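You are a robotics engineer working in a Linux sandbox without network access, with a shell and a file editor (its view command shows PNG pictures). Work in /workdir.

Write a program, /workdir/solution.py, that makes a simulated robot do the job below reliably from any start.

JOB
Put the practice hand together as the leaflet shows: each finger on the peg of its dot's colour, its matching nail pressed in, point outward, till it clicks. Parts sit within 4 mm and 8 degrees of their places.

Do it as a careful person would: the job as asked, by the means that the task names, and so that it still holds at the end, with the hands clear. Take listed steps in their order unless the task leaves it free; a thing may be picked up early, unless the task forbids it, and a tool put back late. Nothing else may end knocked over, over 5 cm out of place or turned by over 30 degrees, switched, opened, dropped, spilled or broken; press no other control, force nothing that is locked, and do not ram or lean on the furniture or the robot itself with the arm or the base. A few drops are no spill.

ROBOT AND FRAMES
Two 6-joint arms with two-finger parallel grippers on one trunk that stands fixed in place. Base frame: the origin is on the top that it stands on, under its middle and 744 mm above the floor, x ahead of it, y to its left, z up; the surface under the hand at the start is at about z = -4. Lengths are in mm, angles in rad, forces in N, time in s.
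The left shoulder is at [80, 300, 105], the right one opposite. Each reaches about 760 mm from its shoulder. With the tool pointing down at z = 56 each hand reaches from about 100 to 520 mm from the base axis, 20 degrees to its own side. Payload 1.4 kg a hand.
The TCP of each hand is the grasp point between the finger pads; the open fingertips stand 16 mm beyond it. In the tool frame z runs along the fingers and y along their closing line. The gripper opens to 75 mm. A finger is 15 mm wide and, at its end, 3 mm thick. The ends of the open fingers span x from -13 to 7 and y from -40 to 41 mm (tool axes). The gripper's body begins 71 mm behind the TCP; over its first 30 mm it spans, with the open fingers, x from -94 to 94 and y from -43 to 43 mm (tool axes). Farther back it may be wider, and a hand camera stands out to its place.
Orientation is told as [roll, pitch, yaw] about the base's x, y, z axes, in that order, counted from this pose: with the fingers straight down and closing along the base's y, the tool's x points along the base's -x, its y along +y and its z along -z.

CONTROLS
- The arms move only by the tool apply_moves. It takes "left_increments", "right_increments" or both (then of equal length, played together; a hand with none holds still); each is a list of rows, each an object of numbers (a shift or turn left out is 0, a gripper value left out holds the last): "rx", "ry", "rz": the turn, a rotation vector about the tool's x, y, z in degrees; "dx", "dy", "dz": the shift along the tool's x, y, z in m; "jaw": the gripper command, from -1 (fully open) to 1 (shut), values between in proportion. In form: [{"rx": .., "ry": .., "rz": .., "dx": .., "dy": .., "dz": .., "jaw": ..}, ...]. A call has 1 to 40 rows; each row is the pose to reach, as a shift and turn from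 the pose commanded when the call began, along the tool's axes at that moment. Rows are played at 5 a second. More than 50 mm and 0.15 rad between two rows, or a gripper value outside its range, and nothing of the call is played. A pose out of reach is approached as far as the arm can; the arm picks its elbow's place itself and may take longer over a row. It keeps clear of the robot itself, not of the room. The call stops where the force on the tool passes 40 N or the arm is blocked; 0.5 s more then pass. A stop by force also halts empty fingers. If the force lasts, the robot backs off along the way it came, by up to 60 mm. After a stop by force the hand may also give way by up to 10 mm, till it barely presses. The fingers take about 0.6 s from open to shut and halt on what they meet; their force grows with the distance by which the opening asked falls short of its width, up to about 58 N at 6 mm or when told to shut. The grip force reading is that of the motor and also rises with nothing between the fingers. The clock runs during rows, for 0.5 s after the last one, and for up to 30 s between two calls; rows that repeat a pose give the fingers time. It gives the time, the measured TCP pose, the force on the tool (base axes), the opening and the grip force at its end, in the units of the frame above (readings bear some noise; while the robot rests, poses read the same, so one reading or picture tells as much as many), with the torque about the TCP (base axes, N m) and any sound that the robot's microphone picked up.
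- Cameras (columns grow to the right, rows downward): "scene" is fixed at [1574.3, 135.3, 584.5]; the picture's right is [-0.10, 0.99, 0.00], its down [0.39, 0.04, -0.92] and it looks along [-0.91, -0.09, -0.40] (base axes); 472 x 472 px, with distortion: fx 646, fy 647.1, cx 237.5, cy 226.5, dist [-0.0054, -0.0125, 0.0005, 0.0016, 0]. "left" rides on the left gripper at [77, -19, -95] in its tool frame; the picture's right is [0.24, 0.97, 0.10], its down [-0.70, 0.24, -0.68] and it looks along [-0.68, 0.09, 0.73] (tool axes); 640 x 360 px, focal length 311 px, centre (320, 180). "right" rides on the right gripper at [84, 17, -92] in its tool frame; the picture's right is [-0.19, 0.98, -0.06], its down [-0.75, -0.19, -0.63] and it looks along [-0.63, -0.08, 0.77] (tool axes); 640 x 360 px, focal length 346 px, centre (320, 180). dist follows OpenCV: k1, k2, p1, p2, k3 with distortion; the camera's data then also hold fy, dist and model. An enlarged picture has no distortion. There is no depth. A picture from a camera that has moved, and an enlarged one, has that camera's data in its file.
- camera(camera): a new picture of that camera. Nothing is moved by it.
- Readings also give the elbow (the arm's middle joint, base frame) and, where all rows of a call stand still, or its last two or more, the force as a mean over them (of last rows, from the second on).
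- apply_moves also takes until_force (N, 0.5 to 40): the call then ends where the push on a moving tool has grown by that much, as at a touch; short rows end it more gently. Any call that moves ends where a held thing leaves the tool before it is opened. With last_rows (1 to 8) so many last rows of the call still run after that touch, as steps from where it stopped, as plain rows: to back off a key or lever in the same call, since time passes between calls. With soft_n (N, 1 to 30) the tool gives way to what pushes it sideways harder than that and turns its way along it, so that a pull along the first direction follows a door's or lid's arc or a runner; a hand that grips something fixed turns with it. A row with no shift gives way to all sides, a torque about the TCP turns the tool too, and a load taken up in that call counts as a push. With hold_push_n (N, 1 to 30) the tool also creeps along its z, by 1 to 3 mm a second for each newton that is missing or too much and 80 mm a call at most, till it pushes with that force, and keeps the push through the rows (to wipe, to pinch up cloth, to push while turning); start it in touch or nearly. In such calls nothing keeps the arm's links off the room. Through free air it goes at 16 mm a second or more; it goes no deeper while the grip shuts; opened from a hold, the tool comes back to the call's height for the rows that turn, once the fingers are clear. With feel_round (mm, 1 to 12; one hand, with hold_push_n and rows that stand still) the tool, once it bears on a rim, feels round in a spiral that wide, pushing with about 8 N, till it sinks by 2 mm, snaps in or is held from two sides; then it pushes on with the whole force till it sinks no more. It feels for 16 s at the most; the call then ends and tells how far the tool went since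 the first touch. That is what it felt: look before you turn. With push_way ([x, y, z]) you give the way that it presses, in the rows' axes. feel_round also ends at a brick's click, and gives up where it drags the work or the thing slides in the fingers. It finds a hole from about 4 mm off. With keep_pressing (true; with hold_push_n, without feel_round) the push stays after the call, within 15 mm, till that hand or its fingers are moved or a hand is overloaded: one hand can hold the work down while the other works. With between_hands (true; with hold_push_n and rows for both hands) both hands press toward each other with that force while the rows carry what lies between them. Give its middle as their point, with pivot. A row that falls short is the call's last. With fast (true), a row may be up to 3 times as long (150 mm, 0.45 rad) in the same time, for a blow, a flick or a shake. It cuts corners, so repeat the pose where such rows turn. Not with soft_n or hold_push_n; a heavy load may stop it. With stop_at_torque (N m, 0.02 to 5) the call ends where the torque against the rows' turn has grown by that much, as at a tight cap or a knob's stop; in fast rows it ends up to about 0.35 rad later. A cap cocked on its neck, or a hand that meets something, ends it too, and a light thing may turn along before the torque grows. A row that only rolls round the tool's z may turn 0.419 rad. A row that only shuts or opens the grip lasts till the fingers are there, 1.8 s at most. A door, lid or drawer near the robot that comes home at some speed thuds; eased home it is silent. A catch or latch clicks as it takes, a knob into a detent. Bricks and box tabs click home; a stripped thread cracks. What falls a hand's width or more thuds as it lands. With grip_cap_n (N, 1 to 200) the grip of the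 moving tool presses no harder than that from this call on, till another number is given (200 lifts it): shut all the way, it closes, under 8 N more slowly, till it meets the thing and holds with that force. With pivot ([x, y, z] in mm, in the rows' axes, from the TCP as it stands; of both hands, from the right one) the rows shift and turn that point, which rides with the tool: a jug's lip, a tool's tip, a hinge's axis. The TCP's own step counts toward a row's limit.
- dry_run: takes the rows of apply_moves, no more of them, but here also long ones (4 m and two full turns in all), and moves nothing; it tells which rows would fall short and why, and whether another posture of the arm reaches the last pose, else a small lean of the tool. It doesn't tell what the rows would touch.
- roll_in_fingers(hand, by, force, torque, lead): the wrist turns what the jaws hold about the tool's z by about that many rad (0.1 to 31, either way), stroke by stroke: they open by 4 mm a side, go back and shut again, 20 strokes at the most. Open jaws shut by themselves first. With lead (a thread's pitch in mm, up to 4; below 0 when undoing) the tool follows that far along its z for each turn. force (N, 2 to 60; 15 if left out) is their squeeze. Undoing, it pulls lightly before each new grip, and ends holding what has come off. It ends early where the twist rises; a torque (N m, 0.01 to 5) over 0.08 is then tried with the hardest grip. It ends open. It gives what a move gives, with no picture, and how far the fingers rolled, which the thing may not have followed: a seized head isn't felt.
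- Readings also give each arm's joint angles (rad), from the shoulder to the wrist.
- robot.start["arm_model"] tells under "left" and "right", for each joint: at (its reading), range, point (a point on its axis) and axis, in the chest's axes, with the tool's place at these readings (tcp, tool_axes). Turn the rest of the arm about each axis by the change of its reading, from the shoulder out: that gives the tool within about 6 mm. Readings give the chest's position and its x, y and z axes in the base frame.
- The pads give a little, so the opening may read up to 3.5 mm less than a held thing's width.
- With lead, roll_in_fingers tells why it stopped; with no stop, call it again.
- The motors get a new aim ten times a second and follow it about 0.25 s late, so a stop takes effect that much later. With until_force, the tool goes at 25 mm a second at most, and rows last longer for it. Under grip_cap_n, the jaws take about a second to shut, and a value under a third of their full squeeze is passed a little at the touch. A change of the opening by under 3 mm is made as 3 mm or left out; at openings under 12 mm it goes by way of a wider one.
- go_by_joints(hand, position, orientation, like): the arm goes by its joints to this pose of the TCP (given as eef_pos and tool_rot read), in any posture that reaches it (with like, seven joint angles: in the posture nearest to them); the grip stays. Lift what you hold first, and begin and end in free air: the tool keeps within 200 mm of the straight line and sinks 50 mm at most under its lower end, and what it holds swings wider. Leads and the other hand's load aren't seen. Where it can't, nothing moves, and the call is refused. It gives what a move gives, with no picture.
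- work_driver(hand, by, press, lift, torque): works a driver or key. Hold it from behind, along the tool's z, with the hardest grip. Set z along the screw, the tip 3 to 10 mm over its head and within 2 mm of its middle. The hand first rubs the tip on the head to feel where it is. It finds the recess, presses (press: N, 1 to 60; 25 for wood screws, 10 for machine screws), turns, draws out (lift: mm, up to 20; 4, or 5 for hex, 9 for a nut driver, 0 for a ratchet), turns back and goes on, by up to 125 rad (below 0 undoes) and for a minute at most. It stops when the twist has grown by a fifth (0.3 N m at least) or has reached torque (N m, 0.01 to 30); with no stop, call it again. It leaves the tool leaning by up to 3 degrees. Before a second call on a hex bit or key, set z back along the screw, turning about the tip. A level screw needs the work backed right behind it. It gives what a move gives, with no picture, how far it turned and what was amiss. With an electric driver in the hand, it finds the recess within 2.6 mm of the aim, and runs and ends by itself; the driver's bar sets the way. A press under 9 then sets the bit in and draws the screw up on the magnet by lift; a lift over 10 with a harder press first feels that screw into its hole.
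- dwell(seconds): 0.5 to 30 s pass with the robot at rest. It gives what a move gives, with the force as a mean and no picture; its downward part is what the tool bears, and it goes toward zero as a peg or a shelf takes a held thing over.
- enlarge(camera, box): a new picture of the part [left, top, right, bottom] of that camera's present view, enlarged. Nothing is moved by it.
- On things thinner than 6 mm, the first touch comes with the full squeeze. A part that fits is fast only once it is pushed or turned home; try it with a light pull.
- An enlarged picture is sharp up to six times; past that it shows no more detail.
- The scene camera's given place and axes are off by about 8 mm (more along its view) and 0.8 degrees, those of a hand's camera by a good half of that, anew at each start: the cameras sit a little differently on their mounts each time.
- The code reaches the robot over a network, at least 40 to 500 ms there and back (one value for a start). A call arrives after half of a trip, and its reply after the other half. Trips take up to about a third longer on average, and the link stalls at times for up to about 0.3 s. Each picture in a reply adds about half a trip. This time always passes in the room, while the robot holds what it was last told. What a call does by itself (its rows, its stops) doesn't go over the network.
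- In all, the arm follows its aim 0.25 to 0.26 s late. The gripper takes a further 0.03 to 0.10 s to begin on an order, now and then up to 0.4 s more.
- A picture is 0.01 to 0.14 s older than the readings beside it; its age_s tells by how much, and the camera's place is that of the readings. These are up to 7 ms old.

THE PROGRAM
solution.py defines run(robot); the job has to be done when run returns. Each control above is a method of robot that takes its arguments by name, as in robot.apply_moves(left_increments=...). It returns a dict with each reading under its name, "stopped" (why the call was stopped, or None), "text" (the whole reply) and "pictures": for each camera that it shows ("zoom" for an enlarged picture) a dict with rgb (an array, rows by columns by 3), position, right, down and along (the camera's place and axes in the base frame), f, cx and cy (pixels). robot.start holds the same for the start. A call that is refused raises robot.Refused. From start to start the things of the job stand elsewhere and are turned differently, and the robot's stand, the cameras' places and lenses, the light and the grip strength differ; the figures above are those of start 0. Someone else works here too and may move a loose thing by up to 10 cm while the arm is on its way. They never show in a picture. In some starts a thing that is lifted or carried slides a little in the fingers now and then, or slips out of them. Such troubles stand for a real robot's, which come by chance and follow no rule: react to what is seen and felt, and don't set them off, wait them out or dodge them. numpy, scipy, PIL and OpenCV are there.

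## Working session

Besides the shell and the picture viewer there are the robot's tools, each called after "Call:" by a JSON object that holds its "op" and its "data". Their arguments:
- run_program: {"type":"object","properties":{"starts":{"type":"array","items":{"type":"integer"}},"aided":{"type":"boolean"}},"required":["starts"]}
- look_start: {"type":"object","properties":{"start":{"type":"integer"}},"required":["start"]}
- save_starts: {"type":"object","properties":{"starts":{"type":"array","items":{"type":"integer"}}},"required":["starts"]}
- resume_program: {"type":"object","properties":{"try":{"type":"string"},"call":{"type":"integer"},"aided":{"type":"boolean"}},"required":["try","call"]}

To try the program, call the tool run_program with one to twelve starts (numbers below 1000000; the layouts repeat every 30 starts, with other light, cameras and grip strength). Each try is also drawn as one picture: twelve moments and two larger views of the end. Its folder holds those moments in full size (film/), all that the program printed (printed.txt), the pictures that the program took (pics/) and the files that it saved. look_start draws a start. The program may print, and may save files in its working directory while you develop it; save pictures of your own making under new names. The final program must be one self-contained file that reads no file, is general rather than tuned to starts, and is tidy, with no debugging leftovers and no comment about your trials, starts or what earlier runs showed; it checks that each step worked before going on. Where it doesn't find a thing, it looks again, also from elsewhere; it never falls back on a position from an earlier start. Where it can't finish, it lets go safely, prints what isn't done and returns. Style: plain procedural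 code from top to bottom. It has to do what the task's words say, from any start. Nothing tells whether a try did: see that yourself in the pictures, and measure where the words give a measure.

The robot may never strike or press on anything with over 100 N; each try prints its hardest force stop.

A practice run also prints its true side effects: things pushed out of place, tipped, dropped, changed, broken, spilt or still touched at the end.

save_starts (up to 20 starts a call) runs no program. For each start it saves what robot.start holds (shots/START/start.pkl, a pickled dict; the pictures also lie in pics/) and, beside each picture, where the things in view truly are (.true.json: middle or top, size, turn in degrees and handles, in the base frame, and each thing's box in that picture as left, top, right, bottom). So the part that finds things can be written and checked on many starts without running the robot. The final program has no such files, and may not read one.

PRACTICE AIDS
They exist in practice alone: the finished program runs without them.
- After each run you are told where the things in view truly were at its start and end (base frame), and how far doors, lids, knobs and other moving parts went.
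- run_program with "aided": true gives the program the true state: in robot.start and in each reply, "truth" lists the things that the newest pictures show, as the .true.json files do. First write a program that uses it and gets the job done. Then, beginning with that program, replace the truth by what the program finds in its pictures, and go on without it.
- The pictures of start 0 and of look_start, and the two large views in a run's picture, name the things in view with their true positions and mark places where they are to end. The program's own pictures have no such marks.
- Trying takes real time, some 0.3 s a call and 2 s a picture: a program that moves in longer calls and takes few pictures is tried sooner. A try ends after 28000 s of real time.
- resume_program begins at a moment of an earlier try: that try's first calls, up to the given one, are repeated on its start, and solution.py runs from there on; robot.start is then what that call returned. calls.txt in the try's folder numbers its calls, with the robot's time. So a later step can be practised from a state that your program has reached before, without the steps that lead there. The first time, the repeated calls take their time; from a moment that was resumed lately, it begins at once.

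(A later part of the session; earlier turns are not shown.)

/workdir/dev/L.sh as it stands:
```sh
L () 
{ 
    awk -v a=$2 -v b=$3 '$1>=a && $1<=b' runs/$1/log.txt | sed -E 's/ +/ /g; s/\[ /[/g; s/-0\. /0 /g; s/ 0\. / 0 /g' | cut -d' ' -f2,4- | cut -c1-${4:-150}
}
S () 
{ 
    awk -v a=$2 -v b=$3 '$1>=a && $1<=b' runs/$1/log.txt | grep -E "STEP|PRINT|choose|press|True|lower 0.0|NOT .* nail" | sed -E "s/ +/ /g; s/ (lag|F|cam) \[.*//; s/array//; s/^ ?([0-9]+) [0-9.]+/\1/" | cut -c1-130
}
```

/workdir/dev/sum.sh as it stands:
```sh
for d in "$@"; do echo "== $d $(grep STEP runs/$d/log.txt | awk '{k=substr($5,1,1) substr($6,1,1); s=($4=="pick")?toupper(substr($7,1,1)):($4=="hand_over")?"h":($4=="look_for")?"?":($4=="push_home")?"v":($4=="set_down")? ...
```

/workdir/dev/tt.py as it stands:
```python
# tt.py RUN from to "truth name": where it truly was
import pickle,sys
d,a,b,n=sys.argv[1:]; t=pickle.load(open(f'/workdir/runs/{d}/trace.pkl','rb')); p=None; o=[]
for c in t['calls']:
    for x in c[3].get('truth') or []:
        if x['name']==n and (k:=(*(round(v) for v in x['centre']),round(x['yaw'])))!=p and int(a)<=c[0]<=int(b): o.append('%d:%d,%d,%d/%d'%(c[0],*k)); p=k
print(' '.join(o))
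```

Call:
{"op": "run_program", "data": {"starts": [220,221,222,223,224,225,226,227,228,229,230,231], "aided": true}}

```text
start 220: the program ran to its end; ended at 1045 s after 852 calls; force stops 0; side effects: none; picture: runs/040_start220/film.png
truly, at the start (base frame, mm): practice hand board middle [409.0, -70.0, 22.0], turned 138.0 degrees; practice thumb middle [117.0, 38.0, 6.0], turned 17.0 degrees; practice index finger middle [251.0, -229.0, 6.0], turned -106.0 degrees; practice middle finger middle [290.0, 78.0, 6.0], turned 171.0 degrees; practice ring finger middle [230.0, 179.0, 6.0], turned -176.0 degrees; practice little finger middle [352.0, 122.0, 6.0], turned 43.0 degrees; red false nail middle [560.0, -232.0, 14.0], turned -71.0 degrees; yellow false nail middle [630.0, -209.0, 14.0], turned -71.0 degrees; teal false nail middle [490.0, -256.0, 14.0], turned -71.0 degrees; blue false nail middle [610.0, -266.0, 14.0], turned -71.0 degrees; purple false nail middle [540.0, -290.0, 14.0], turned -71.0 degrees; nail holder middle [572.0, -254.0, 5.0], turned -71.0 degrees; leaflet middle [587.0, 97.0, 120.0], turned -44.0 degrees
truly, at the end (base frame, mm): practice hand board middle [409.0, -70.0, 22.0], turned 138.0 degrees; practice thumb middle [347.0, -48.0, 18.0], turned -169.0 degrees; practice index finger middle [408.0, -23.0, 18.0], turned 156.0 degrees; practice middle finger middle [440.0, -34.0, 18.0], turned 143.0 degrees; practice ring finger middle [460.0, -61.0, 18.0], turned 129.0 degrees; practice little finger middle [469.0, -96.0, 18.0], turned 112.0 degrees; red false nail middle [341.0, -18.0, 20.0], turned -170.0 degrees; yellow false nail middle [424.0, 13.0, 20.0], turned 158.0 degrees; teal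 false nail middle [468.0, 2.0, 20.0], turned 143.0 degrees; blue false nail middle [493.0, -35.0, 20.0], turned 129.0 degrees; purple false nail middle [499.0, -84.0, 20.0], turned 112.0 degrees; nail holder middle [570.0, -255.0, 5.0], turned -71.0 degrees
10 done 852 calls 1265 s

start 221: the program ran to its end; ended at 884 s after 716 calls; force stops 0; side effects: none; picture: runs/040_start221/film.png
truly, at the start (base frame, mm): practice hand board middle [418.0, 28.0, 20.0], turned -96.0 degrees; practice thumb middle [176.0, 0.0, 4.0], turned -81.0 degrees; practice index finger middle [316.0, 212.0, 4.0], turned 79.0 degrees; practice middle finger middle [502.0, 229.0, 4.0], turned 79.0 degrees; practice ring finger middle [282.0, 328.0, 4.0], turned 56.0 degrees; practice little finger middle [562.0, 397.0, 4.0], turned 130.0 degrees; red false nail middle [375.0, -192.0, 12.0], turned -66.0 degrees; yellow false nail middle [440.0, -162.0, 12.0], turned -66.0 degrees; teal false nail middle [310.0, -221.0, 12.0], turned -66.0 degrees; blue false nail middle [427.0, -219.0, 12.0], turned -66.0 degrees; purple false nail middle [362.0, -248.0, 12.0], turned -66.0 degrees; nail holder middle [389.0, -211.0, 3.0], turned -66.0 degrees; leaflet middle [661.0, -27.0, 128.0], turned -95.0 degrees
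truly, at the end (base frame, mm): practice hand board middle [418.0, 28.0, 20.0], turned -96.0 degrees; practice thumb middle [436.0, -34.0, 16.0], turned -42.0 degrees; practice index finger middle [381.0, 0.0, 16.0], turned -77.0 degrees; practice middle finger middle [372.0, 32.0, 16.0], turned -92.0 degrees; practice ring finger middle [383.0, 63.0, 16.0], turned -105.0 degrees; practice little finger middle [404.0, 88.0, 16.0], turned -121.0 degrees; red false nail middle [417.0, -55.0, 18.0], turned -43.0 degrees; yellow false nail middle [345.0, -8.0, 18.0], turned -77.0 degrees; teal false nail middle [329.0, 34.0, 18.0], turned -92.0 degrees; blue false nail middle [344.0, 73.0, 18.0], turned -105.0 degrees; purple false nail middle [378.0, 104.0, 18.0], turned -122.0 degrees; nail holder middle [387.0, -212.0, 3.0], turned -66.0 degrees
10 done 716 calls 1095 s

start 222: the program ran to its end; ended at 744 s after 631 calls; force stops 0; side effects: none; picture: runs/040_start222/film.png
truly, at the start (base frame, mm): practice hand board middle [254.0, -229.0, 25.0], turned -176.0 degrees; practice thumb middle [293.0, -66.0, 9.0], turned 92.0 degrees; practice index finger middle [237.0, 105.0, 9.0], turned 52.0 degrees; practice middle finger middle [459.0, 43.0, 9.0], turned 80.0 degrees; practice ring finger middle [413.0, -149.0, 9.0], turned -179.0 degrees; practice little finger middle [308.0, 4.0, 9.0], turned -113.0 degrees; red false nail middle [241.0, -453.0, 17.0], turned -94.0 degrees; yellow false nail middle [313.0, -458.0, 17.0], turned -94.0 degrees; teal false nail middle [169.0, -448.0, 17.0], turned -94.0 degrees; blue false nail middle [274.0, -502.0, 17.0], turned -94.0 degrees; purple false nail middle [202.0, -497.0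, 17.0], turned -94.0 degrees; nail holder middle [244.0, -477.0, 8.0], turned -94.0 degrees
truly, at the end (base frame, mm): practice hand board middle [253.0, -229.0, 25.0], turned -176.0 degrees; practice thumb middle [195.0, -258.0, 21.0], turned -123.0 degrees; practice index finger middle [219.0, -198.0, 21.0], turned -156.0 degrees; practice middle finger middle [249.0, -183.0, 21.0], turned -171.0 degrees; practice ring finger middle [281.0, -187.0, 21.0], turned 176.0 degrees; practice little finger middle [311.0, -205.0, 21.0], turned 159.0 degrees; red false nail middle [171.0, -242.0, 23.0], turned -124.0 degrees; yellow false nail middle [203.0, -163.0, 23.0], turned -157.0 degrees; teal false nail middle [242.0, -139.0, 23.0], turned -170.0 degrees; blue false nail middle [284.0, -146.0, 23.0], turned 176.0 degrees; purple false nail middle [322.0, -176.0, 23.0], turned 159.0 degrees; leaflet middle [578.0, -234.0, 139.0], turned -91.0 degrees; nail holder middle [242.0, -477.0, 8.0], turned -95.0 degrees
10 done 631 calls 946 s

start 223: the program ran to its end; ended at 682 s after 584 calls; force stops 0; side effects: none; picture: runs/040_start223/film.png
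truly, at the start (base frame, mm): practice hand board middle [397.0, -102.0, 20.0], turned -97.0 degrees; practice thumb middle [420.0, 98.0, 4.0], turned -105.0 degrees; practice index finger middle [424.0, 221.0, 4.0], turned 94.0 degrees; practice middle finger middle [140.0, 12.0, 4.0], turned 39.0 degrees; practice ring finger middle [330.0, 131.0, 4.0], turned -118.0 degrees; practice little finger middle [206.0, -59.0, 4.0], turned 83.0 degrees; red false nail middle [391.0, -292.0, 12.0], turned -77.0 degrees; yellow false nail middle [463.0, -275.0, 12.0], turned -77.0 degrees; teal false nail middle [319.0, -309.0, 12.0], turned -77.0 degrees; blue false nail middle [438.0, -331.0, 12.0], turned -77.0 degrees; purple false nail middle [366.0, -348.0, 12.0], turned -77.0 degrees; nail holder middle [401.0, -315.0, 3.0], turned -77.0 degrees; leaflet middle [636.0, -52.0, 118.0], turned -89.0 degrees
truly, at the end (base frame, mm): practice hand board middle [397.0, -102.0, 20.0], turned -97.0 degrees; practice thumb middle [415.0, -166.0, 16.0], turned -46.0 degrees; practice index finger middle [358.0, -131.0, 16.0], turned -77.0 degrees; practice middle finger middle [349.0, -97.0, 16.0], turned -93.0 degrees; practice ring finger middle [360.0, -64.0, 16.0], turned -106.0 degrees; practice little finger middle [383.0, -38.0, 16.0], turned -122.0 degrees; red false nail middle [393.0, -187.0, 18.0], turned -45.0 degrees; yellow false nail middle [320.0, -139.0, 18.0], turned -77.0 degrees; teal false nail middle [304.0, -95.0, 18.0], turned -92.0 degrees; blue false nail middle [320.0, -53.0, 18.0], turned -106.0 degrees; purple false nail middle [356.0, -21.0, 18.0], turned -122.0 degrees; nail holder middle [400.0, -317.0, 3.0], turned -76.0 degrees
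10 done 584 calls 912 s

start 224: the program ran to its end; ended at 2309 s after 1568 calls; force stops 0; side effects: none; picture: runs/040_start224/film.png
truly, at the start (base frame, mm): practice hand board middle [317.0, 25.0, 22.0], turned -92.0 degrees; practice thumb middle [378.0, 174.0, 5.0], turned 102.0 degrees; practice index finger middle [287.0, 287.0, 5.0], turned -38.0 degrees; practice middle finger middle [273.0, 179.0, 5.0], turned 79.0 degrees; practice ring finger middle [85.0, 53.0, 5.0], turned 28.0 degrees; practice little finger middle [376.0, 340.0, 5.0], turned -140.0 degrees; yellow false nail middle [387.0, -184.0, 13.0], turned -82.0 degrees; blue false nail middle [356.0, -239.0, 13.0], turned -82.0 degrees; nail holder middle [320.0, -219.0, 4.0], turned -82.0 degrees; leaflet middle [576.0, 64.0, 131.0], turned -79.0 degrees
truly, at the end (base frame, mm): practice hand board middle [317.0, 25.0, 22.0], turned -92.0 degrees; practice thumb middle [341.0, -40.0, 17.0], turned -39.0 degrees; practice index finger middle [280.0, -8.0, 17.0], turned -72.0 degrees; practice middle finger middle [268.0, 26.0, 17.0], turned -87.0 degrees; practice ring finger middle [276.0, 60.0, 17.0], turned -101.0 degrees; practice little finger middle [297.0, 89.0, 17.0], turned -118.0 degrees; red false nail middle [321.0, -64.0, 19.0], turned -39.0 degrees; yellow false nail middle [241.0, -21.0, 19.0], turned -73.0 degrees; teal false nail middle [221.0, 23.0, 19.0], turned -87.0 degrees; blue false nail middle [233.0, 68.0, 19.0], turned -101.0 degrees; purple false nail middle [268.0, 104.0, 19.0], turned -117.0 degrees; nail holder middle [319.0, -220.0, 4.0], turned -82.0 degrees
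10 done 1568 calls 2909 s

start 225: the program ran to its end; ended at 609 s after 606 calls; force stops 0; side effects: none; picture: runs/040_start225/film.png
truly, at the start (base frame, mm): practice hand board middle [311.0, -1.0, 19.0], turned -110.0 degrees; practice thumb middle [123.0, 172.0, 4.0], turned 34.0 degrees; practice index finger middle [453.0, 150.0, 4.0], turned 168.0 degrees; practice middle finger middle [365.0, 389.0, 4.0], turned 49.0 degrees; practice ring finger middle [514.0, 87.0, 4.0], turned 174.0 degrees; practice little finger middle [421.0, 278.0, 4.0], turned 90.0 degrees; red false nail middle [338.0, -182.0, 11.0], turned -75.0 degrees; yellow false nail middle [403.0, -165.0, 11.0], turned -75.0 degrees; teal false nail middle [273.0, -199.0, 11.0], turned -75.0 degrees; blue false nail middle [382.0, -215.0, 11.0], turned -75.0 degrees; purple false nail middle [317.0, -233.0, 11.0], turned -75.0 degrees; nail holder middle [348.0, -202.0, 3.0], turned -75.0 degrees; leaflet middle [651.0, 44.0, 127.0], turned -91.0 degrees
truly, at the end (base frame, mm): practice hand board middle [311.0, -1.0, 19.0], turned -110.0 degrees; practice thumb middle [314.0, -61.0, 15.0], turned -58.0 degrees; practice index finger middle [271.0, -19.0, 15.0], turned -90.0 degrees; practice middle finger middle [269.0, 13.0, 15.0], turned -105.0 degrees; practice ring finger middle [286.0, 39.0, 15.0], turned -120.0 degrees; practice little finger middle [311.0, 57.0, 15.0], turned -135.0 degrees; red false nail middle [291.0, -76.0, 16.0], turned -58.0 degrees; yellow false nail middle [235.0, -19.0, 16.0], turned -90.0 degrees; teal false nail middle [230.0, 23.0, 16.0], turned -105.0 degrees; blue false nail middle [253.0, 58.0, 16.0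], turned -120.0 degrees; purple false nail middle [290.0, 78.0, 16.0], turned -135.0 degrees; nail holder middle [347.0, -204.0, 3.0], turned -75.0 degrees
10 done 606 calls 821 s

start 226: the program ran to its end; ended at 1632 s after 1195 calls; force stops 1, the hardest at 40 N; side effects: none; picture: runs/040_start226/film.png
truly, at the start (base frame, mm): practice hand board middle [248.0, -138.0, 16.0], turned 100.0 degrees; practice thumb middle [468.0, -120.0, 1.0], turned -97.0 degrees; practice index finger middle [334.0, 140.0, 1.0], turned 65.0 degrees; practice middle finger middle [423.0, 44.0, 1.0], turned -67.0 degrees; practice ring finger middle [194.0, 87.0, 1.0], turned -44.0 degrees; practice little finger middle [414.0, 209.0, 1.0], turned 92.0 degrees; red false nail middle [318.0, -333.0, 8.0], turned -101.0 degrees; yellow false nail middle [387.0, -346.0, 8.0], turned -101.0 degrees; teal false nail middle [249.0, -320.0, 8.0], turned -101.0 degrees; blue false nail middle [344.0, -384.0, 8.0], turned -101.0 degrees; purple false nail middle [275.0, -371.0, 8.0], turned -101.0 degrees; nail holder middle [318.0, -356.0, 0.0], turned -101.0 degrees; leaflet middle [638.0, -188.0, 126.0], turned -85.0 degrees
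truly, at the end (base frame, mm): practice hand board middle [248.0, -138.0, 16.0], turned 100.0 degrees; practice thumb middle [215.0, -85.0, 12.0], turned 152.0 degrees; practice index finger middle [275.0, -102.0, 12.0], turned 120.0 degrees; practice middle finger middle [292.0, -129.0, 12.0], turned 104.0 degrees; practice ring finger middle [291.0, -162.0, 12.0], turned 90.0 degrees; practice little finger middle [277.0, -191.0, 12.0], turned 75.0 degrees; red false nail middle [228.0, -60.0, 14.0], turned 152.0 degrees; yellow false nail middle [307.0, -83.0, 14.0], turned 120.0 degrees; teal false nail middle [334.0, -119.0, 14.0], turned 104.0 degrees; blue false nail middle [331.0, -161.0, 14.0], turned 91.0 degrees; purple false nail middle [307.0, -198.0, 14.0], turned 75.0 degrees; nail holder middle [316.0, -357.0, 0.0], turned -101.0 degrees
10 done 1195 calls 1789 s

start 227: the program ran to its end; ended at 528 s after 571 calls; force stops 0; side effects: none; picture: runs/040_start227/film.png
truly, at the start (base frame, mm): practice hand board middle [338.0, -8.0, 23.0], turned -87.0 degrees; practice index finger middle [276.0, 274.0, 7.0], turned -105.0 degrees; practice middle finger middle [263.0, 173.0, 7.0], turned -86.0 degrees; practice ring finger middle [456.0, 205.0, 7.0], turned 55.0 degrees; practice little finger middle [436.0, 305.0, 7.0], turned -150.0 degrees; red false nail middle [259.0, -199.0, 14.0], turned -95.0 degrees; yellow false nail middle [329.0, -205.0, 14.0], turned -95.0 degrees; teal false nail middle [190.0, -192.0, 14.0], turned -95.0 degrees; blue false nail middle [290.0, -247.0, 14.0], turned -95.0 degrees; purple false nail middle [221.0, -240.0, 14.0], turned -95.0 degrees; nail holder middle [262.0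, -221.0, 6.0], turned -95.0 degrees; leaflet middle [613.0, 24.0, 125.0], turned -87.0 degrees
truly, at the end (base frame, mm): practice hand board middle [338.0, -8.0, 23.0], turned -87.0 degrees; practice thumb middle [365.0, -64.0, 19.0], turned -36.0 degrees; practice index finger middle [307.0, -41.0, 19.0], turned -67.0 degrees; practice middle finger middle [293.0, -10.0, 19.0], turned -83.0 degrees; practice ring finger middle [298.0, 20.0, 19.0], turned -95.0 degrees; practice little finger middle [315.0, 49.0, 19.0], turned -112.0 degrees; red false nail middle [348.0, -87.0, 20.0], turned -36.0 degrees; yellow false nail middle [273.0, -55.0, 20.0], turned -69.0 degrees; teal false nail middle [250.0, -16.0, 20.0], turned -82.0 degrees; blue false nail middle [258.0, 24.0, 20.0], turned -97.0 degrees; purple false nail middle [287.0, 60.0, 20.0], turned -113.0 degrees; nail holder middle [259.0, -223.0, 6.0], turned -95.0 degrees
10 done 571 calls 724 s

start 228: the program ran to its end; ended at 700 s after 660 calls; force stops 0; side effects: none; picture: runs/040_start228/film.png
truly, at the start (base frame, mm): practice hand board middle [397.0, 48.0, 16.0], turned -91.0 degrees; practice thumb middle [399.0, 270.0, 1.0], turned 161.0 degrees; practice index finger middle [209.0, 0.0, 1.0], turned -1.0 degrees; practice middle finger middle [310.0, 263.0, 1.0], turned 94.0 degrees; practice ring finger middle [459.0, 200.0, 1.0], turned -61.0 degrees; practice little finger middle [144.0, 336.0, 1.0], turned 15.0 degrees; yellow false nail middle [413.0, -225.0, 8.0], turned -130.0 degrees; nail holder middle [351.0, -200.0, 0.0], turned -130.0 degrees; leaflet middle [640.0, 80.0, 131.0], turned -84.0 degrees
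truly, at the end (base frame, mm): practice hand board middle [397.0, 48.0, 16.0], turned -90.0 degrees; practice thumb middle [420.0, -8.0, 12.0], turned -40.0 degrees; practice index finger middle [366.0, 18.0, 12.0], turned -71.0 degrees; practice middle finger middle [354.0, 47.0, 12.0], turned -85.0 degrees; practice ring finger middle [360.0, 78.0, 12.0], turned -100.0 degrees; practice little finger middle [379.0, 104.0, 12.0], turned -117.0 degrees; red false nail middle [402.0, -29.0, 14.0], turned -39.0 degrees; yellow false nail middle [332.0, 7.0, 14.0], turned -71.0 degrees; teal false nail middle [313.0, 44.0, 14.0], turned -85.0 degrees; blue false nail middle [323.0, 84.0, 14.0], turned -100.0 degrees; purple false nail middle [353.0, 117.0, 14.0], turned -116.0 degrees; nail holder middle [348.0, -202.0, 0.0], turned -130.0 degrees
10 done 660 calls 919 s

start 229: the program ran to its end; ended at 1049 s after 693 calls; force stops 0; side effects: none; picture: runs/040_start229/film.png
truly, at the start (base frame, mm): practice hand board middle [344.0, 45.0, 23.0], turned 90.0 degrees; practice thumb middle [129.0, 199.0, 7.0], turned -65.0 degrees; practice index finger middle [404.0, 236.0, 7.0], turned 20.0 degrees; practice middle finger middle [337.0, 235.0, 7.0], turned 3.0 degrees; practice ring finger middle [276.0, 211.0, 7.0], turned -170.0 degrees; practice little finger middle [454.0, 376.0, 7.0], turned -129.0 degrees; red false nail middle [256.0, -158.0, 15.0], turned -107.0 degrees; yellow false nail middle [325.0, -179.0, 15.0], turned -107.0 degrees; teal false nail middle [187.0, -138.0, 15.0], turned -107.0 degrees; blue false nail middle [277.0, -213.0, 15.0], turned -107.0 degrees; purple false nail middle [208.0, -193.0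, 15.0], turned -107.0 degrees; nail holder middle [253.0, -182.0, 6.0], turned -107.0 degrees; leaflet middle [581.0, 6.0, 124.0], turned -95.0 degrees
truly, at the end (base frame, mm): practice hand board middle [248.0, 23.0, 23.0], turned 91.0 degrees; practice thumb middle [221.0, 83.0, 19.0], turned 146.0 degrees; practice index finger middle [281.0, 56.0, 19.0], turned 110.0 degrees; practice middle finger middle [294.0, 25.0, 19.0], turned 96.0 degrees; practice ring finger middle [288.0, -8.0, 19.0], turned 82.0 degrees; practice little finger middle [270.0, -35.0, 19.0], turned 67.0 degrees; red false nail middle [238.0, 107.0, 21.0], turned 145.0 degrees; yellow false nail middle [317.0, 69.0, 21.0], turned 111.0 degrees; teal false nail middle [338.0, 30.0, 21.0], turned 96.0 degrees; blue false nail middle [329.0, -14.0, 21.0], turned 81.0 degrees; purple false nail middle [298.0, -48.0, 21.0], turned 66.0 degrees; nail holder middle [251.0, -184.0, 6.0], turned -106.0 degrees
10 done 693 calls 1167 s

start 230: the program ran to its end; ended at 532 s after 525 calls; force stops 0; side effects: none; picture: runs/040_start230/film.png
truly, at the start (base frame, mm): practice hand board middle [323.0, -10.0, 21.0], turned -85.0 degrees; practice thumb middle [297.0, 204.0, 6.0], turned 120.0 degrees; practice index finger middle [399.0, 178.0, 6.0], turned -96.0 degrees; practice middle finger middle [154.0, -1.0, 6.0], turned 175.0 degrees; practice ring finger middle [348.0, 309.0, 6.0], turned -6.0 degrees; practice little finger middle [158.0, 146.0, 6.0], turned 178.0 degrees; red false nail middle [318.0, -179.0, 14.0], turned -95.0 degrees; yellow false nail middle [385.0, -185.0, 14.0], turned -95.0 degrees; teal false nail middle [251.0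, -172.0, 14.0], turned -95.0 degrees; blue false nail middle [347.0, -225.0, 14.0], turned -95.0 degrees; purple false nail middle [280.0, -219.0, 14.0], turned -95.0 degrees; nail holder middle [320.0, -201.0, 5.0], turned -95.0 degrees; leaflet middle [574.0, 37.0, 136.0], turned -84.0 degrees
truly, at the end (base frame, mm): practice hand board middle [323.0, -11.0, 21.0], turned -84.0 degrees; practice thumb middle [350.0, -65.0, 18.0], turned -33.0 degrees; practice index finger middle [294.0, -44.0, 18.0], turned -64.0 degrees; practice middle finger middle [279.0, -16.0, 18.0], turned -80.0 degrees; practice ring finger middle [283.0, 14.0, 18.0], turned -94.0 degrees; practice little finger middle [299.0, 43.0, 18.0], turned -110.0 degrees; red false nail middle [336.0, -88.0, 19.0], turned -33.0 degrees; yellow false nail middle [262.0, -60.0, 19.0], turned -65.0 degrees; teal false nail middle [238.0, -23.0, 19.0], turned -80.0 degrees; blue false nail middle [245.0, 17.0, 19.0], turned -94.0 degrees; purple false nail middle [271.0, 53.0, 19.0], turned -110.0 degrees; nail holder middle [317.0, -202.0, 5.0], turned -96.0 degrees
10 done 525 calls 713 s

start 231: the program ran to its end; ended at 945 s after 743 calls; force stops 0; side effects: none; picture: runs/040_start231/film.png
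truly, at the start (base frame, mm): practice hand board middle [349.0, -12.0, 20.0], turned 9.0 degrees; practice thumb middle [256.0, 213.0, 5.0], turned 50.0 degrees; practice index finger middle [266.0, 296.0, 5.0], turned -32.0 degrees; practice middle finger middle [468.0, 246.0, 5.0], turned -88.0 degrees; practice ring finger middle [522.0, 354.0, 5.0], turned 138.0 degrees; practice little finger middle [376.0, 197.0, 5.0], turned 5.0 degrees; red false nail middle [414.0, -194.0, 12.0], turned -86.0 degrees; yellow false nail middle [481.0, -189.0, 12.0], turned -86.0 degrees; teal false nail middle [347.0, -199.0, 12.0], turned -86.0 degrees; blue false nail middle [450.0, -235.0, 12.0], turned -86.0 degrees; purple false nail middle [383.0, -240.0, 12.0], turned -86.0 degrees; nail holder middle [419.0, -215.0, 4.0], turned -86.0 degrees; leaflet middle [666.0, 37.0, 128.0], turned -84.0 degrees
truly, at the end (base frame, mm): practice hand board middle [349.0, -12.0, 20.0], turned 10.0 degrees; practice thumb middle [400.0, 19.0, 16.0], turned 59.0 degrees; practice index finger middle [383.0, -38.0, 16.0], turned 27.0 degrees; practice middle finger middle [357.0, -54.0, 16.0], turned 14.0 degrees; practice ring finger middle [327.0, -53.0, 16.0], turned 1.0 degrees; practice little finger middle [297.0, -39.0, 16.0], turned -16.0 degrees; red false nail middle [423.0, 5.0, 18.0], turned 58.0 degrees; yellow false nail middle [400.0, -70.0, 18.0], turned 28.0 degrees; teal false nail middle [367.0, -94.0, 18.0], turned 13.0 degrees; blue false nail middle [327.0, -91.0, 18.0], turned 1.0 degrees; purple false nail middle [289.0, -67.0, 18.0], turned -17.0 degrees; nail holder middle [417.0, -217.0, 4.0], turned -86.0 degrees
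10 done 743 calls 1127 s
```

```bash
cd /workdir && N=5 W=100 bash dev/sum.sh $(ls runs | grep ^040_); grep -E "STEP (straighten|inspect|stand_back)" runs/040_*/log.txt | sed -E 's/runs.040_start//; s/.log.txt//; s/ +/ /g' | cut -d' ' -f1,2,5-; cd dev; python3 /tmp/sk.py 040 | head -12
```

```text
== 040_start220  tf:Ri bf:Ri yf:R_Li pf:L_Ri rf:Ri? tn:R_Ri bn:R?R_?Ri yn:R_Lii pn:R_Ri rn:R_Ri tf:s bf:s [-:I [0:I
 477 571.8 PRINT something is in the way of the right hand
 519 623.4 PRINT the blue nail is not where it was
 634 770.6 PRINT the yellow nail has not gone into its seat
== 040_start221  tf:L_Li bf:L?L_Li yf:L_Li pf:L_Li rf:Ri? tn:Ri bn:Ri yn:Ri pn:Riv rn:Rii [0:II
 174 195.3 PRINT the blue finger is not where it was
 610 734.8 PRINT the purple nail is not home yet
 674 818.1 PRINT the red nail has not gone into its seat
== 040_start222  tf:Ri bf:Ri yf:Ri pf:Ri rf:L_Ri? tn:Ri bn:Ri yn:Ri pn:Ri rn:Ri [1:II
== 040_start223  tf:Ri bf:Li yf:L_Ri pf:Ri rf:L_Ri? tn:Ri bn:Ri yn:Ri pn:Ri rn:Ri [-:I [0:I
== 040_start224  tf:L_Ri bf:L_Ri yf:Li pf:Li rf:Li? tn:Ri bn:Ri yn:Ri pn:Ri rn:Ri?Li??????????????????????????????????????????????????????????????? rf:Lh_Li rn:Lh_?Lhhi [-:II
 556 794.5 PRINT the red nail is not where it was
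 593 846.5 PRINT the red finger is not where it was
 875 1249.9 TEXT ['heard: thud'] None
1108 1572.9 TEXT ['stopped in row 24 (left hand): the held thing left the tool; the commanded pose i
1108 1572.9 PRINT the left arm stopped: stopped in row 24 (left hand): the held thing left the tool;
== 040_start225  tf:Li bf:Li yf:Li pf:L_Ri rf:Lii? tn:Ri bn:Ri yn:Ri pn:Ri rn:Ri [-:II
 352 353.9 PRINT the red finger has not gone into its seat
== 040_start226  tf:Li bf:L_Ri yf:Li pf:L_Ri rf:R_Ri? tn:R_Ri bn:R_?R?Rh_?Lhh_?R__?L?R_?R_?R_Ri yn:R_Lii pn:R_Ri rn:R_Ri [-:II
 536 685.4 PRINT the blue nail is not where it was
 562 718.8 TEXT ['stopped in row 2 (right hand): the force on the tool passed its limit at 40 N (the
 562 718.8 PRINT the right arm stopped: stopped in row 2 (right hand): the force on the tool passed 
 610 781.7 PRINT the jaws have missed the blue nail
 621 801.4 PRINT the blue nail is not where it was
== 040_start227  tf:Li bf:L_Li yf:Li pf:Li rf:Li? tn:Ri bn:Ri yn:Ri pn:Ri rn:Ri [1:II
== 040_start228  tf:L_Ri bf:Li yf:R??Ri pf:L_Li rf:L_Ri tn:Ri? bn:Ri yn:Ri pn:Riv rn:Ri [-:II
 208 199.3 PRINT the yellow finger is not where it was
 582 607.3 PRINT the purple nail is not home yet
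== 040_start229  tf:Li bf:Li yf:Li pf:L_Li rf:L_Li? tn:Ri bn:Ri yn:R_Li pn:Rii rn:Li tf:s rf:s [-:II
 572 866.0 PRINT the purple nail has not gone into its seat
== 040_start230  tf:Li bf:Li yf:Li pf:Li rf:Li? tn:Ri bn:Ri yn:Ri pn:Ri rn:Ri [-:I [0:I
== 040_start231  tf:L_Ri bf:Li yf:L_Ri pf:Li rf:Li?? tn:Ri bn:Riv yn:Ri pn:Ri rn:Riv?v tf:s bf:s [0:II
 460 563.0 PRINT the blue nail is not home yet
 620 775.7 PRINT the red nail is not home yet
 642 805.4 PRINT the jaws have missed the red nail
220: 799 straighten teal finger [ 3.4 2.1 -0.6 -1.3 0.5]
220: 819 straighten blue finger [-0.1 2.3 -0.7 -1. 0.5]
220: 839 inspect [-0.3 -0.4 -1.1 -1.2 0.5]
220: 851 stand_back [ 0.1 -0.3 -0.7 -1.5 0.4]
221: 700 inspect [-1.2 0.6 -0.6 0.7 1.4]
221: 714 stand_back [-0.9 0.5 -0.3 0.4 1.5]
222: 618 inspect [-0.2 1.3 1. 0.3 0.1]
222: 630 stand_back [-0.1 1.1 1.2 0.1 0.1]
223: 571 inspect [-0.9 -0.1 0.8 -0.5 -0.7]
223: 583 stand_back [-0.7 0.1 0.7 -0.4 -1.1]
224:1555 2288.2 [-1. -1.3 0.4 -0.5 0. ]
224:1567 2295.3 [-1.1 -1.2 0.6 -0.9 -0.2]
225: 592 inspect [-1. -1.8 0.5 0. -0.1]
225: 605 stand_back [-0.9 -1.4 0.4 0.1 -0.4]
226:1182 1612.2 [-1. -0.7 0.3 0.5 -0.7]
226:1194 1620.1 [-1. -0.9 0.4 0.5 -0.7]
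227: 557 inspect [-1.5 1. 0.5 -0.3 -1. ]
227: 569 stand_back [-0.9 1.2 0.8 -0.3 -1. ]
228: 646 inspect [-0.4 -0.8 0.3 -0.9 -0.8]
228: 659 stand_back [-0. -0.2 0.4 -0.9 -1.2]
229: 641 straighten teal finger [-2.6 -1.7 -0.2 0. 2.1]
229: 662 straighten red finger [-0.2 -0.7 -0. 0.5 1.8]
229: 680 inspect [-0.1 -0.7 0.1 0.5 1.5]
229: 692 stand_back [-0. -0.6 -0.1 0.5 1.5]
230: 512 inspect [-1.2 -0.5 1.2 -0.8 -0.2]
230: 524 stand_back [-0.9 0. 1.2 -0.7 -0.6]
231: 683 straighten teal finger [-3.4 -3.1 -0.8 -0.2 -1.9]
231: 707 straighten blue finger [-0.7 -3.2 -1. -0.8 -1.9]
231: 729 inspect [-0.8 0.3 -1. -0.8 -1.8]
231: 741 stand_back [-0.7 0.4 -1.2 -0.7 -2. ]Traceback (most recent call last):
  File "/tmp/sk.py", line 12, in <module>
    load(t['snaps'][-1]); b=[off(c)[0] for c in S.COLOURS]; by=[off(c)[1] for c in S.COLOURS]; T=t['snaps'][-1]['truth']; B=T['practice hand board']; e=[]
                                                                                                 ~~~~~~~~~~~~~~^^^^^^^^^
KeyError: 'truth'
```

```bash
cd /workdir && . dev/L.sh; L 040_start224 515 600 190; grep -E "PRINT|TEXT|STEP" runs/040_start224/log.txt | awk '$1>=860' | grep -v look_for | sed -E 's/ +/ /g' | cut -c1-150
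```

```text
518 measure r pun:98 bob:99 tef:100 blf:100 yef:100 puf:100 ten:89 bln:96 yen:91 cam [0.1 -0.1 -0.2] [0.1 -0.3 0.5 0 0.1 0.2]
518 SEATED purple nail [0.1 -0.3 0.5 0 0.1 0.2] 4
518 STEP pick red nail right [0. -2.7 6.6] p0 r0 k0 t holder
522 measure r ren:97 cam [0.1 0 0 ] [0.9 0.1 0 0 0 -0.5]
525 lower 18.0 +0 [0.3 0.9 -0.4] [0.1 0.2 0.1] lag [-5. -1. 9. -8. 2. 1.]
527 measure r ren:100 cam [0. 0.1 -0.1] [0.1 -0.2 0 0 0 -0.1]
530 lower 0.0 +0 [-0.5 -0.4 -0.4] [-0.1 -0.2 -0.1] lag [-4. 6. 1. 0 0 1.]
534 measure r ren:96 cam [0 0 -0.] [0.8 0 0.4 0 0 0.3]
534 STEP insert red nail right [0.2 -3.4 5.5] p0 r0 k0 t
537 measure r ren:95 cam [0 0 -0.] [0 -0.2 0.2 -0.2 -0.5 0.3]
539 measure r ren:95 bob:97 tef:94 blf:85 ref:99 yef:96 puf:87 ten:85 bln:42 yen:78 pun:69 cam [0. 0 -0.2] [0 -0.1 0.1 -0.2 -0.2 0.2]
541 lower 15.3 +0 [-0.1 0.5 0.5] [0.1 -0.1 0 ] lag [-3. 4. 4. -1. 2. 1.]
543 measure r ren:85 bob:98 tef:94 blf:92 ref:100 yef:94 puf:93 yen:63 pun:89 cam [-0.1 0.1 -0.2] [0 -0.1 0.1 -0.2 -0.1 0.1]
546 lower 6.3 +0 [0.1 -0.1 0.1] [0. -0.1 0 ] lag [-2. 8. 0 1. 3. -1.]
547 press 0 5.3 [0 0.4 5.3] [0. -0.1 0 ] F [0.4, 1.1, 4.8] 17.3 rel [-0.3 0.3 5.3 0.1 0 0 ]
548 press 4 4.9 [0.1 0.2 4.9] [0 -0.1 0 ] F [2.5, 2.1, 8.1] 17.3 rel [-0.1 0.3 4.9 0.1 0 0 ]
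549 press 11 4.0 [0.1 0.1 4. ] [-0.2 -0.1 0 ] F [-1.7, -1.2, 11.7] 17.3 rel [0 0.2 4. 0.1 0.2 0 ]
550 press 18 3.3 [-0.1 0.1 3.3] [-0.2 0 0. ] F [-0.5, 0.1, 20.7] 17.3 rel [-0.1 0.1 3.3 0 0.2 0 ]
551 press 2 4.8 [0 0.1 4.8] [-0.1 0 0 ] F [-0.2, 0.3, 6.0] 17.3 rel [-0.1 0.1 4.8 0 0.1 0 ]
556 measure r ren:51 bob:98 tef:94 blf:88 ref:97 yef:90 puf:91 ten:52 bln:75 yen:87 pun:72 NOT red nail cam [-0.1 0 0 ] [0. 0 0. 0 0. 0.]
556 PRINT the red nail is not where it was
556 STEP look_for red nail 0
559 measure r rir:97 cam [0 0 -0.] 
568 measure r bob:98 cam [0 -0.1 -0.1] [0.2 0.2 0 0 0 -0.1]
568 measure r hoh:96 cam [0 0 0.2] [0.2 0 0 0 0 0 ]
568 measure r lel:80 cam [0 0 0.] [-0.1 0 0. 0 0 0 ]
568 measure r tef:100 cam [-0.2 -0.1 0 ] [-0.2 0.1 0 0 -0.4 -0.1]
568 measure r blf:99 cam [0 0 0.] [0 0 0. 0 -0.1 -0.1]
568 measure r yef:100 cam [-0.1 0 0 ] [-0.2 0.2 -0.1 0 -0.2 0.2]
568 measure r puf:100 cam [0. 0 0.] [0 -0.1 0 0. 0.1 0 ]
568 measure r ref:99 cam [-0.1 0 0 ] [-0.1 0.2 -0.1 0 -0.1 0.1]
568 measure r yen:100 cam [0. 0 -0.] [0. 0 0. -0.1 -0.1 0.1]
568 measure r pun:63 NOT purple nail cam [0. 0 -0.] [0 0 0 0 0 -0.]
568 find r red nail True ren:60 ('red finger', array([326., -59., 27., 26., -11., -39.]))
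568 STEP pick red nail left [0. -2.7 7.5] p-16 r0 k0 t red finger
573 measure l ren:91 cam [0. 0.1 0 ] [0.7 -0.8 -1.2 -0.8 -0.3 -0.5]
576 lower 18.0 +0 [-0.9 0.3 -1.7] [-0.2 -0.1 0.1] lag [4. 0 6. -7. -5. -6.]
578 measure l ren:87 cam [0. 0 -0.1] [0. 0.9 -0.8 -0.4 0.2 0.1]
584 lower 0.0 +3 [0.7 0.2 -0.2] [0.1 0.1 -0.2] lag [-2. 7. -2. 4. 2. 1.]
588 measure l ren:92 cam [0 0 -0.] [-0.1 0 -0.4 -2.1 -0.2 -0.1]
588 STEP insert red nail left [0.2 -3. 7.1] p-13 r0 k0 t
591 measure l ren:89 cam [0. 0 -0.] [0 0 0 -0.8 0.5 0 ]
593 measure l ren:88 bob:99 tef:98 blf:93 ref:0 yef:95 puf:90 ten:73 bln:70 yen:95 pun:58 cam [0 -0.3 0 ] [0 -0.1 0 -0.4 0.2 0 ]
593 PRINT the red finger is not where it was
594 STEP look_for board 0
596 measure l lel:96 cam [0. 0 0.] 
 875 1249.9 TEXT ['heard: thud'] None
1108 1572.9 TEXT ['stopped in row 24 (left hand): the held thing left the tool; the commanded pose is now the measured one'] stopped in row 24 (left h
1108 1572.9 PRINT the left arm stopped: stopped in row 24 (left hand): the held thing left the tool; the commanded pose is now the measured one
1325 1891.1 STEP pick red finger left [ -0. -14.9 17.2] p0 r-180 k0 t None
1342 1925.0 STEP hand_over red finger left [ 0.1 -15.3 15.8] p-3 r-179 k0 t -> [0. 7.7 5.2] p-8 r0 k0 r [306. 4. 281.]
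1364 1961.3 STEP set_down red finger right [-0.1 6.9 5.3] p-7 r0 k0 r [105. 88. 0. 0. 0. 71.]
1376 1985.6 STEP pick red finger left [ 0. -14.1 5.2] p8 r0 k0 r None
1393 2012.9 STEP insert red finger left [ -0. -12.9 4.5] p8 r0 k0 r
1416 2047.8 STEP pick red nail left [ 0. -2.7 8.9] p0 r180 k0 t None
1433 2073.3 STEP hand_over red nail left [-0.1 -2.6 8.3] p0 r-179 k0 t -> [ 0. -12.8 7.2] p90 r0 k0 r [359. 190. 123.]
1443 2095.0 PRINT the red nail is not where it was
1444 2098.6 STEP set_down red nail left [-0.1 -2.6 8.2] p0 r-179 k0 t [ 380. 202. 18. -164. -12. -67.]
1454 2119.7 PRINT the red nail is not where it was
1467 2131.2 STEP pick red nail left [-0. -2.7 9. ] p0 r-180 k0 t None
1484 2164.8 STEP hand_over red nail left [-0. -2.3 9.1] p0 r178 k0 t -> [ 0. -12.8 7.2] p90 r0 k0 r [391. 8. 165.]
1506 2199.7 STEP hand_over red nail right [ -1.4 -12.6 7.6] p89 r178 k0 r -> [ 0. -2.7 7.2] p-8 r0 k0 t [ 308. -134. 139.]
1531 2243.3 STEP insert red nail left [-0. -2.7 7.2] p-7 r1 k0 t
1549 2277.9 TEXT ['heard: snap'] None
1555 2288.2 STEP inspect [-1. -1.3 0.4 -0.5 0. ]
1567 2295.3 STEP stand_back [-1.1 -1.2 0.6 -0.9 -0.2]
1568 2308.3 PRINT The practice hand is together.
```

```bash
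cd /workdir && python3 dev/tt.py 040_start224 520 1100 "practice thumb" | head -30; python3 dev/tt.py 040_start224 520 1100 "red false nail" | head -40
```

```text
520:341,-39,17/-40 547:341,-40,17/-39 550:341,-40,17/-40 585:341,-40,17/-39 586:341,-39,54/-39 587:341,-40,55/-39 589:337,-42,41/-39 594:337,-42,78/-39 595:328,74,100/-13 601:328,74,100/-12 606:366,359,361/-76 607:367,359,361/-76 630:374,56,62/-2 641:292,242,215/7 651:292,242,215/8 652:364,361,361/-76 665:182,-78,156/-72 676:304,229,66/22 678:304,229,65/22 687:366,360,361/-76 688:367,360,361/-76 699:367,361,361/-76 710:367,360,360/-76 712:367,361,360/-76 721:367,360,360/-76 722:367,361,360/-76 733:295,269,216/-6 734:294,269,216/-6 744:365,361,360/-76 755:366,361,360/-76 768:145,-75,72/-80 769:145,-74,71/-80 773:144,-74,71/-80 778:144,-75,71/-80 779:370,361,359/-76 792:329,279,92/-90 803:367,361,354/-76 804:367,361,353/-76 814:368,361,353/-76 826:368,361,353/-77 827:132,-75,222/-73 838:367,360,358/-77 851:269,273,151/-41 862:366,359,358/-77 874:367,359,358/-77 875:366,249,3/50
520:311,-195,13/-82 531:311,-196,13/-82 532:311,-196,48/-82 535:321,-63,59/-40 540:322,-61,39/-41 541:322,-62,34/-41 544:322,-63,30/-41 545:322,-62,27/-41 546:322,-62,25/-41 547:322,-62,24/-41 549:322,-62,23/-41 552:321,-63,20/-41 585:321,-63,20/-40 586:321,-63,57/-40 587:321,-63,58/-40 589:320,-63,56/-40 594:320,-63,94/-40 595:322,49,117/-14 606:341,352,345/-76 630:364,34,81/-3 641:291,216,232/6 652:338,353,345/-76 665:162,-80,179/-73 676:312,208,87/20 687:340,353,346/-77 733:287,241,228/-7 744:338,353,346/-77 768:122,-78,94/-81 769:122,-77,93/-81 779:343,353,347/-77 792:303,280,110/-91 803:340,354,341/-77 827:113,-72,247/-74 838:339,353,346/-77 839:339,353,347/-77 851:249,255,166/-43 862:338,352,347/-77 875:195,20,257/-23 886:341,352,346/-77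 922:298,381,210/-101 933:338,357,347/-77 970:239,201,204/-44 981:340,353,349/-77 1038:206,342,106/9 1049:337,357,346/-76 1062:470,351,237/4 1073:343,354,349/-77 1097:302,180,80/1
```

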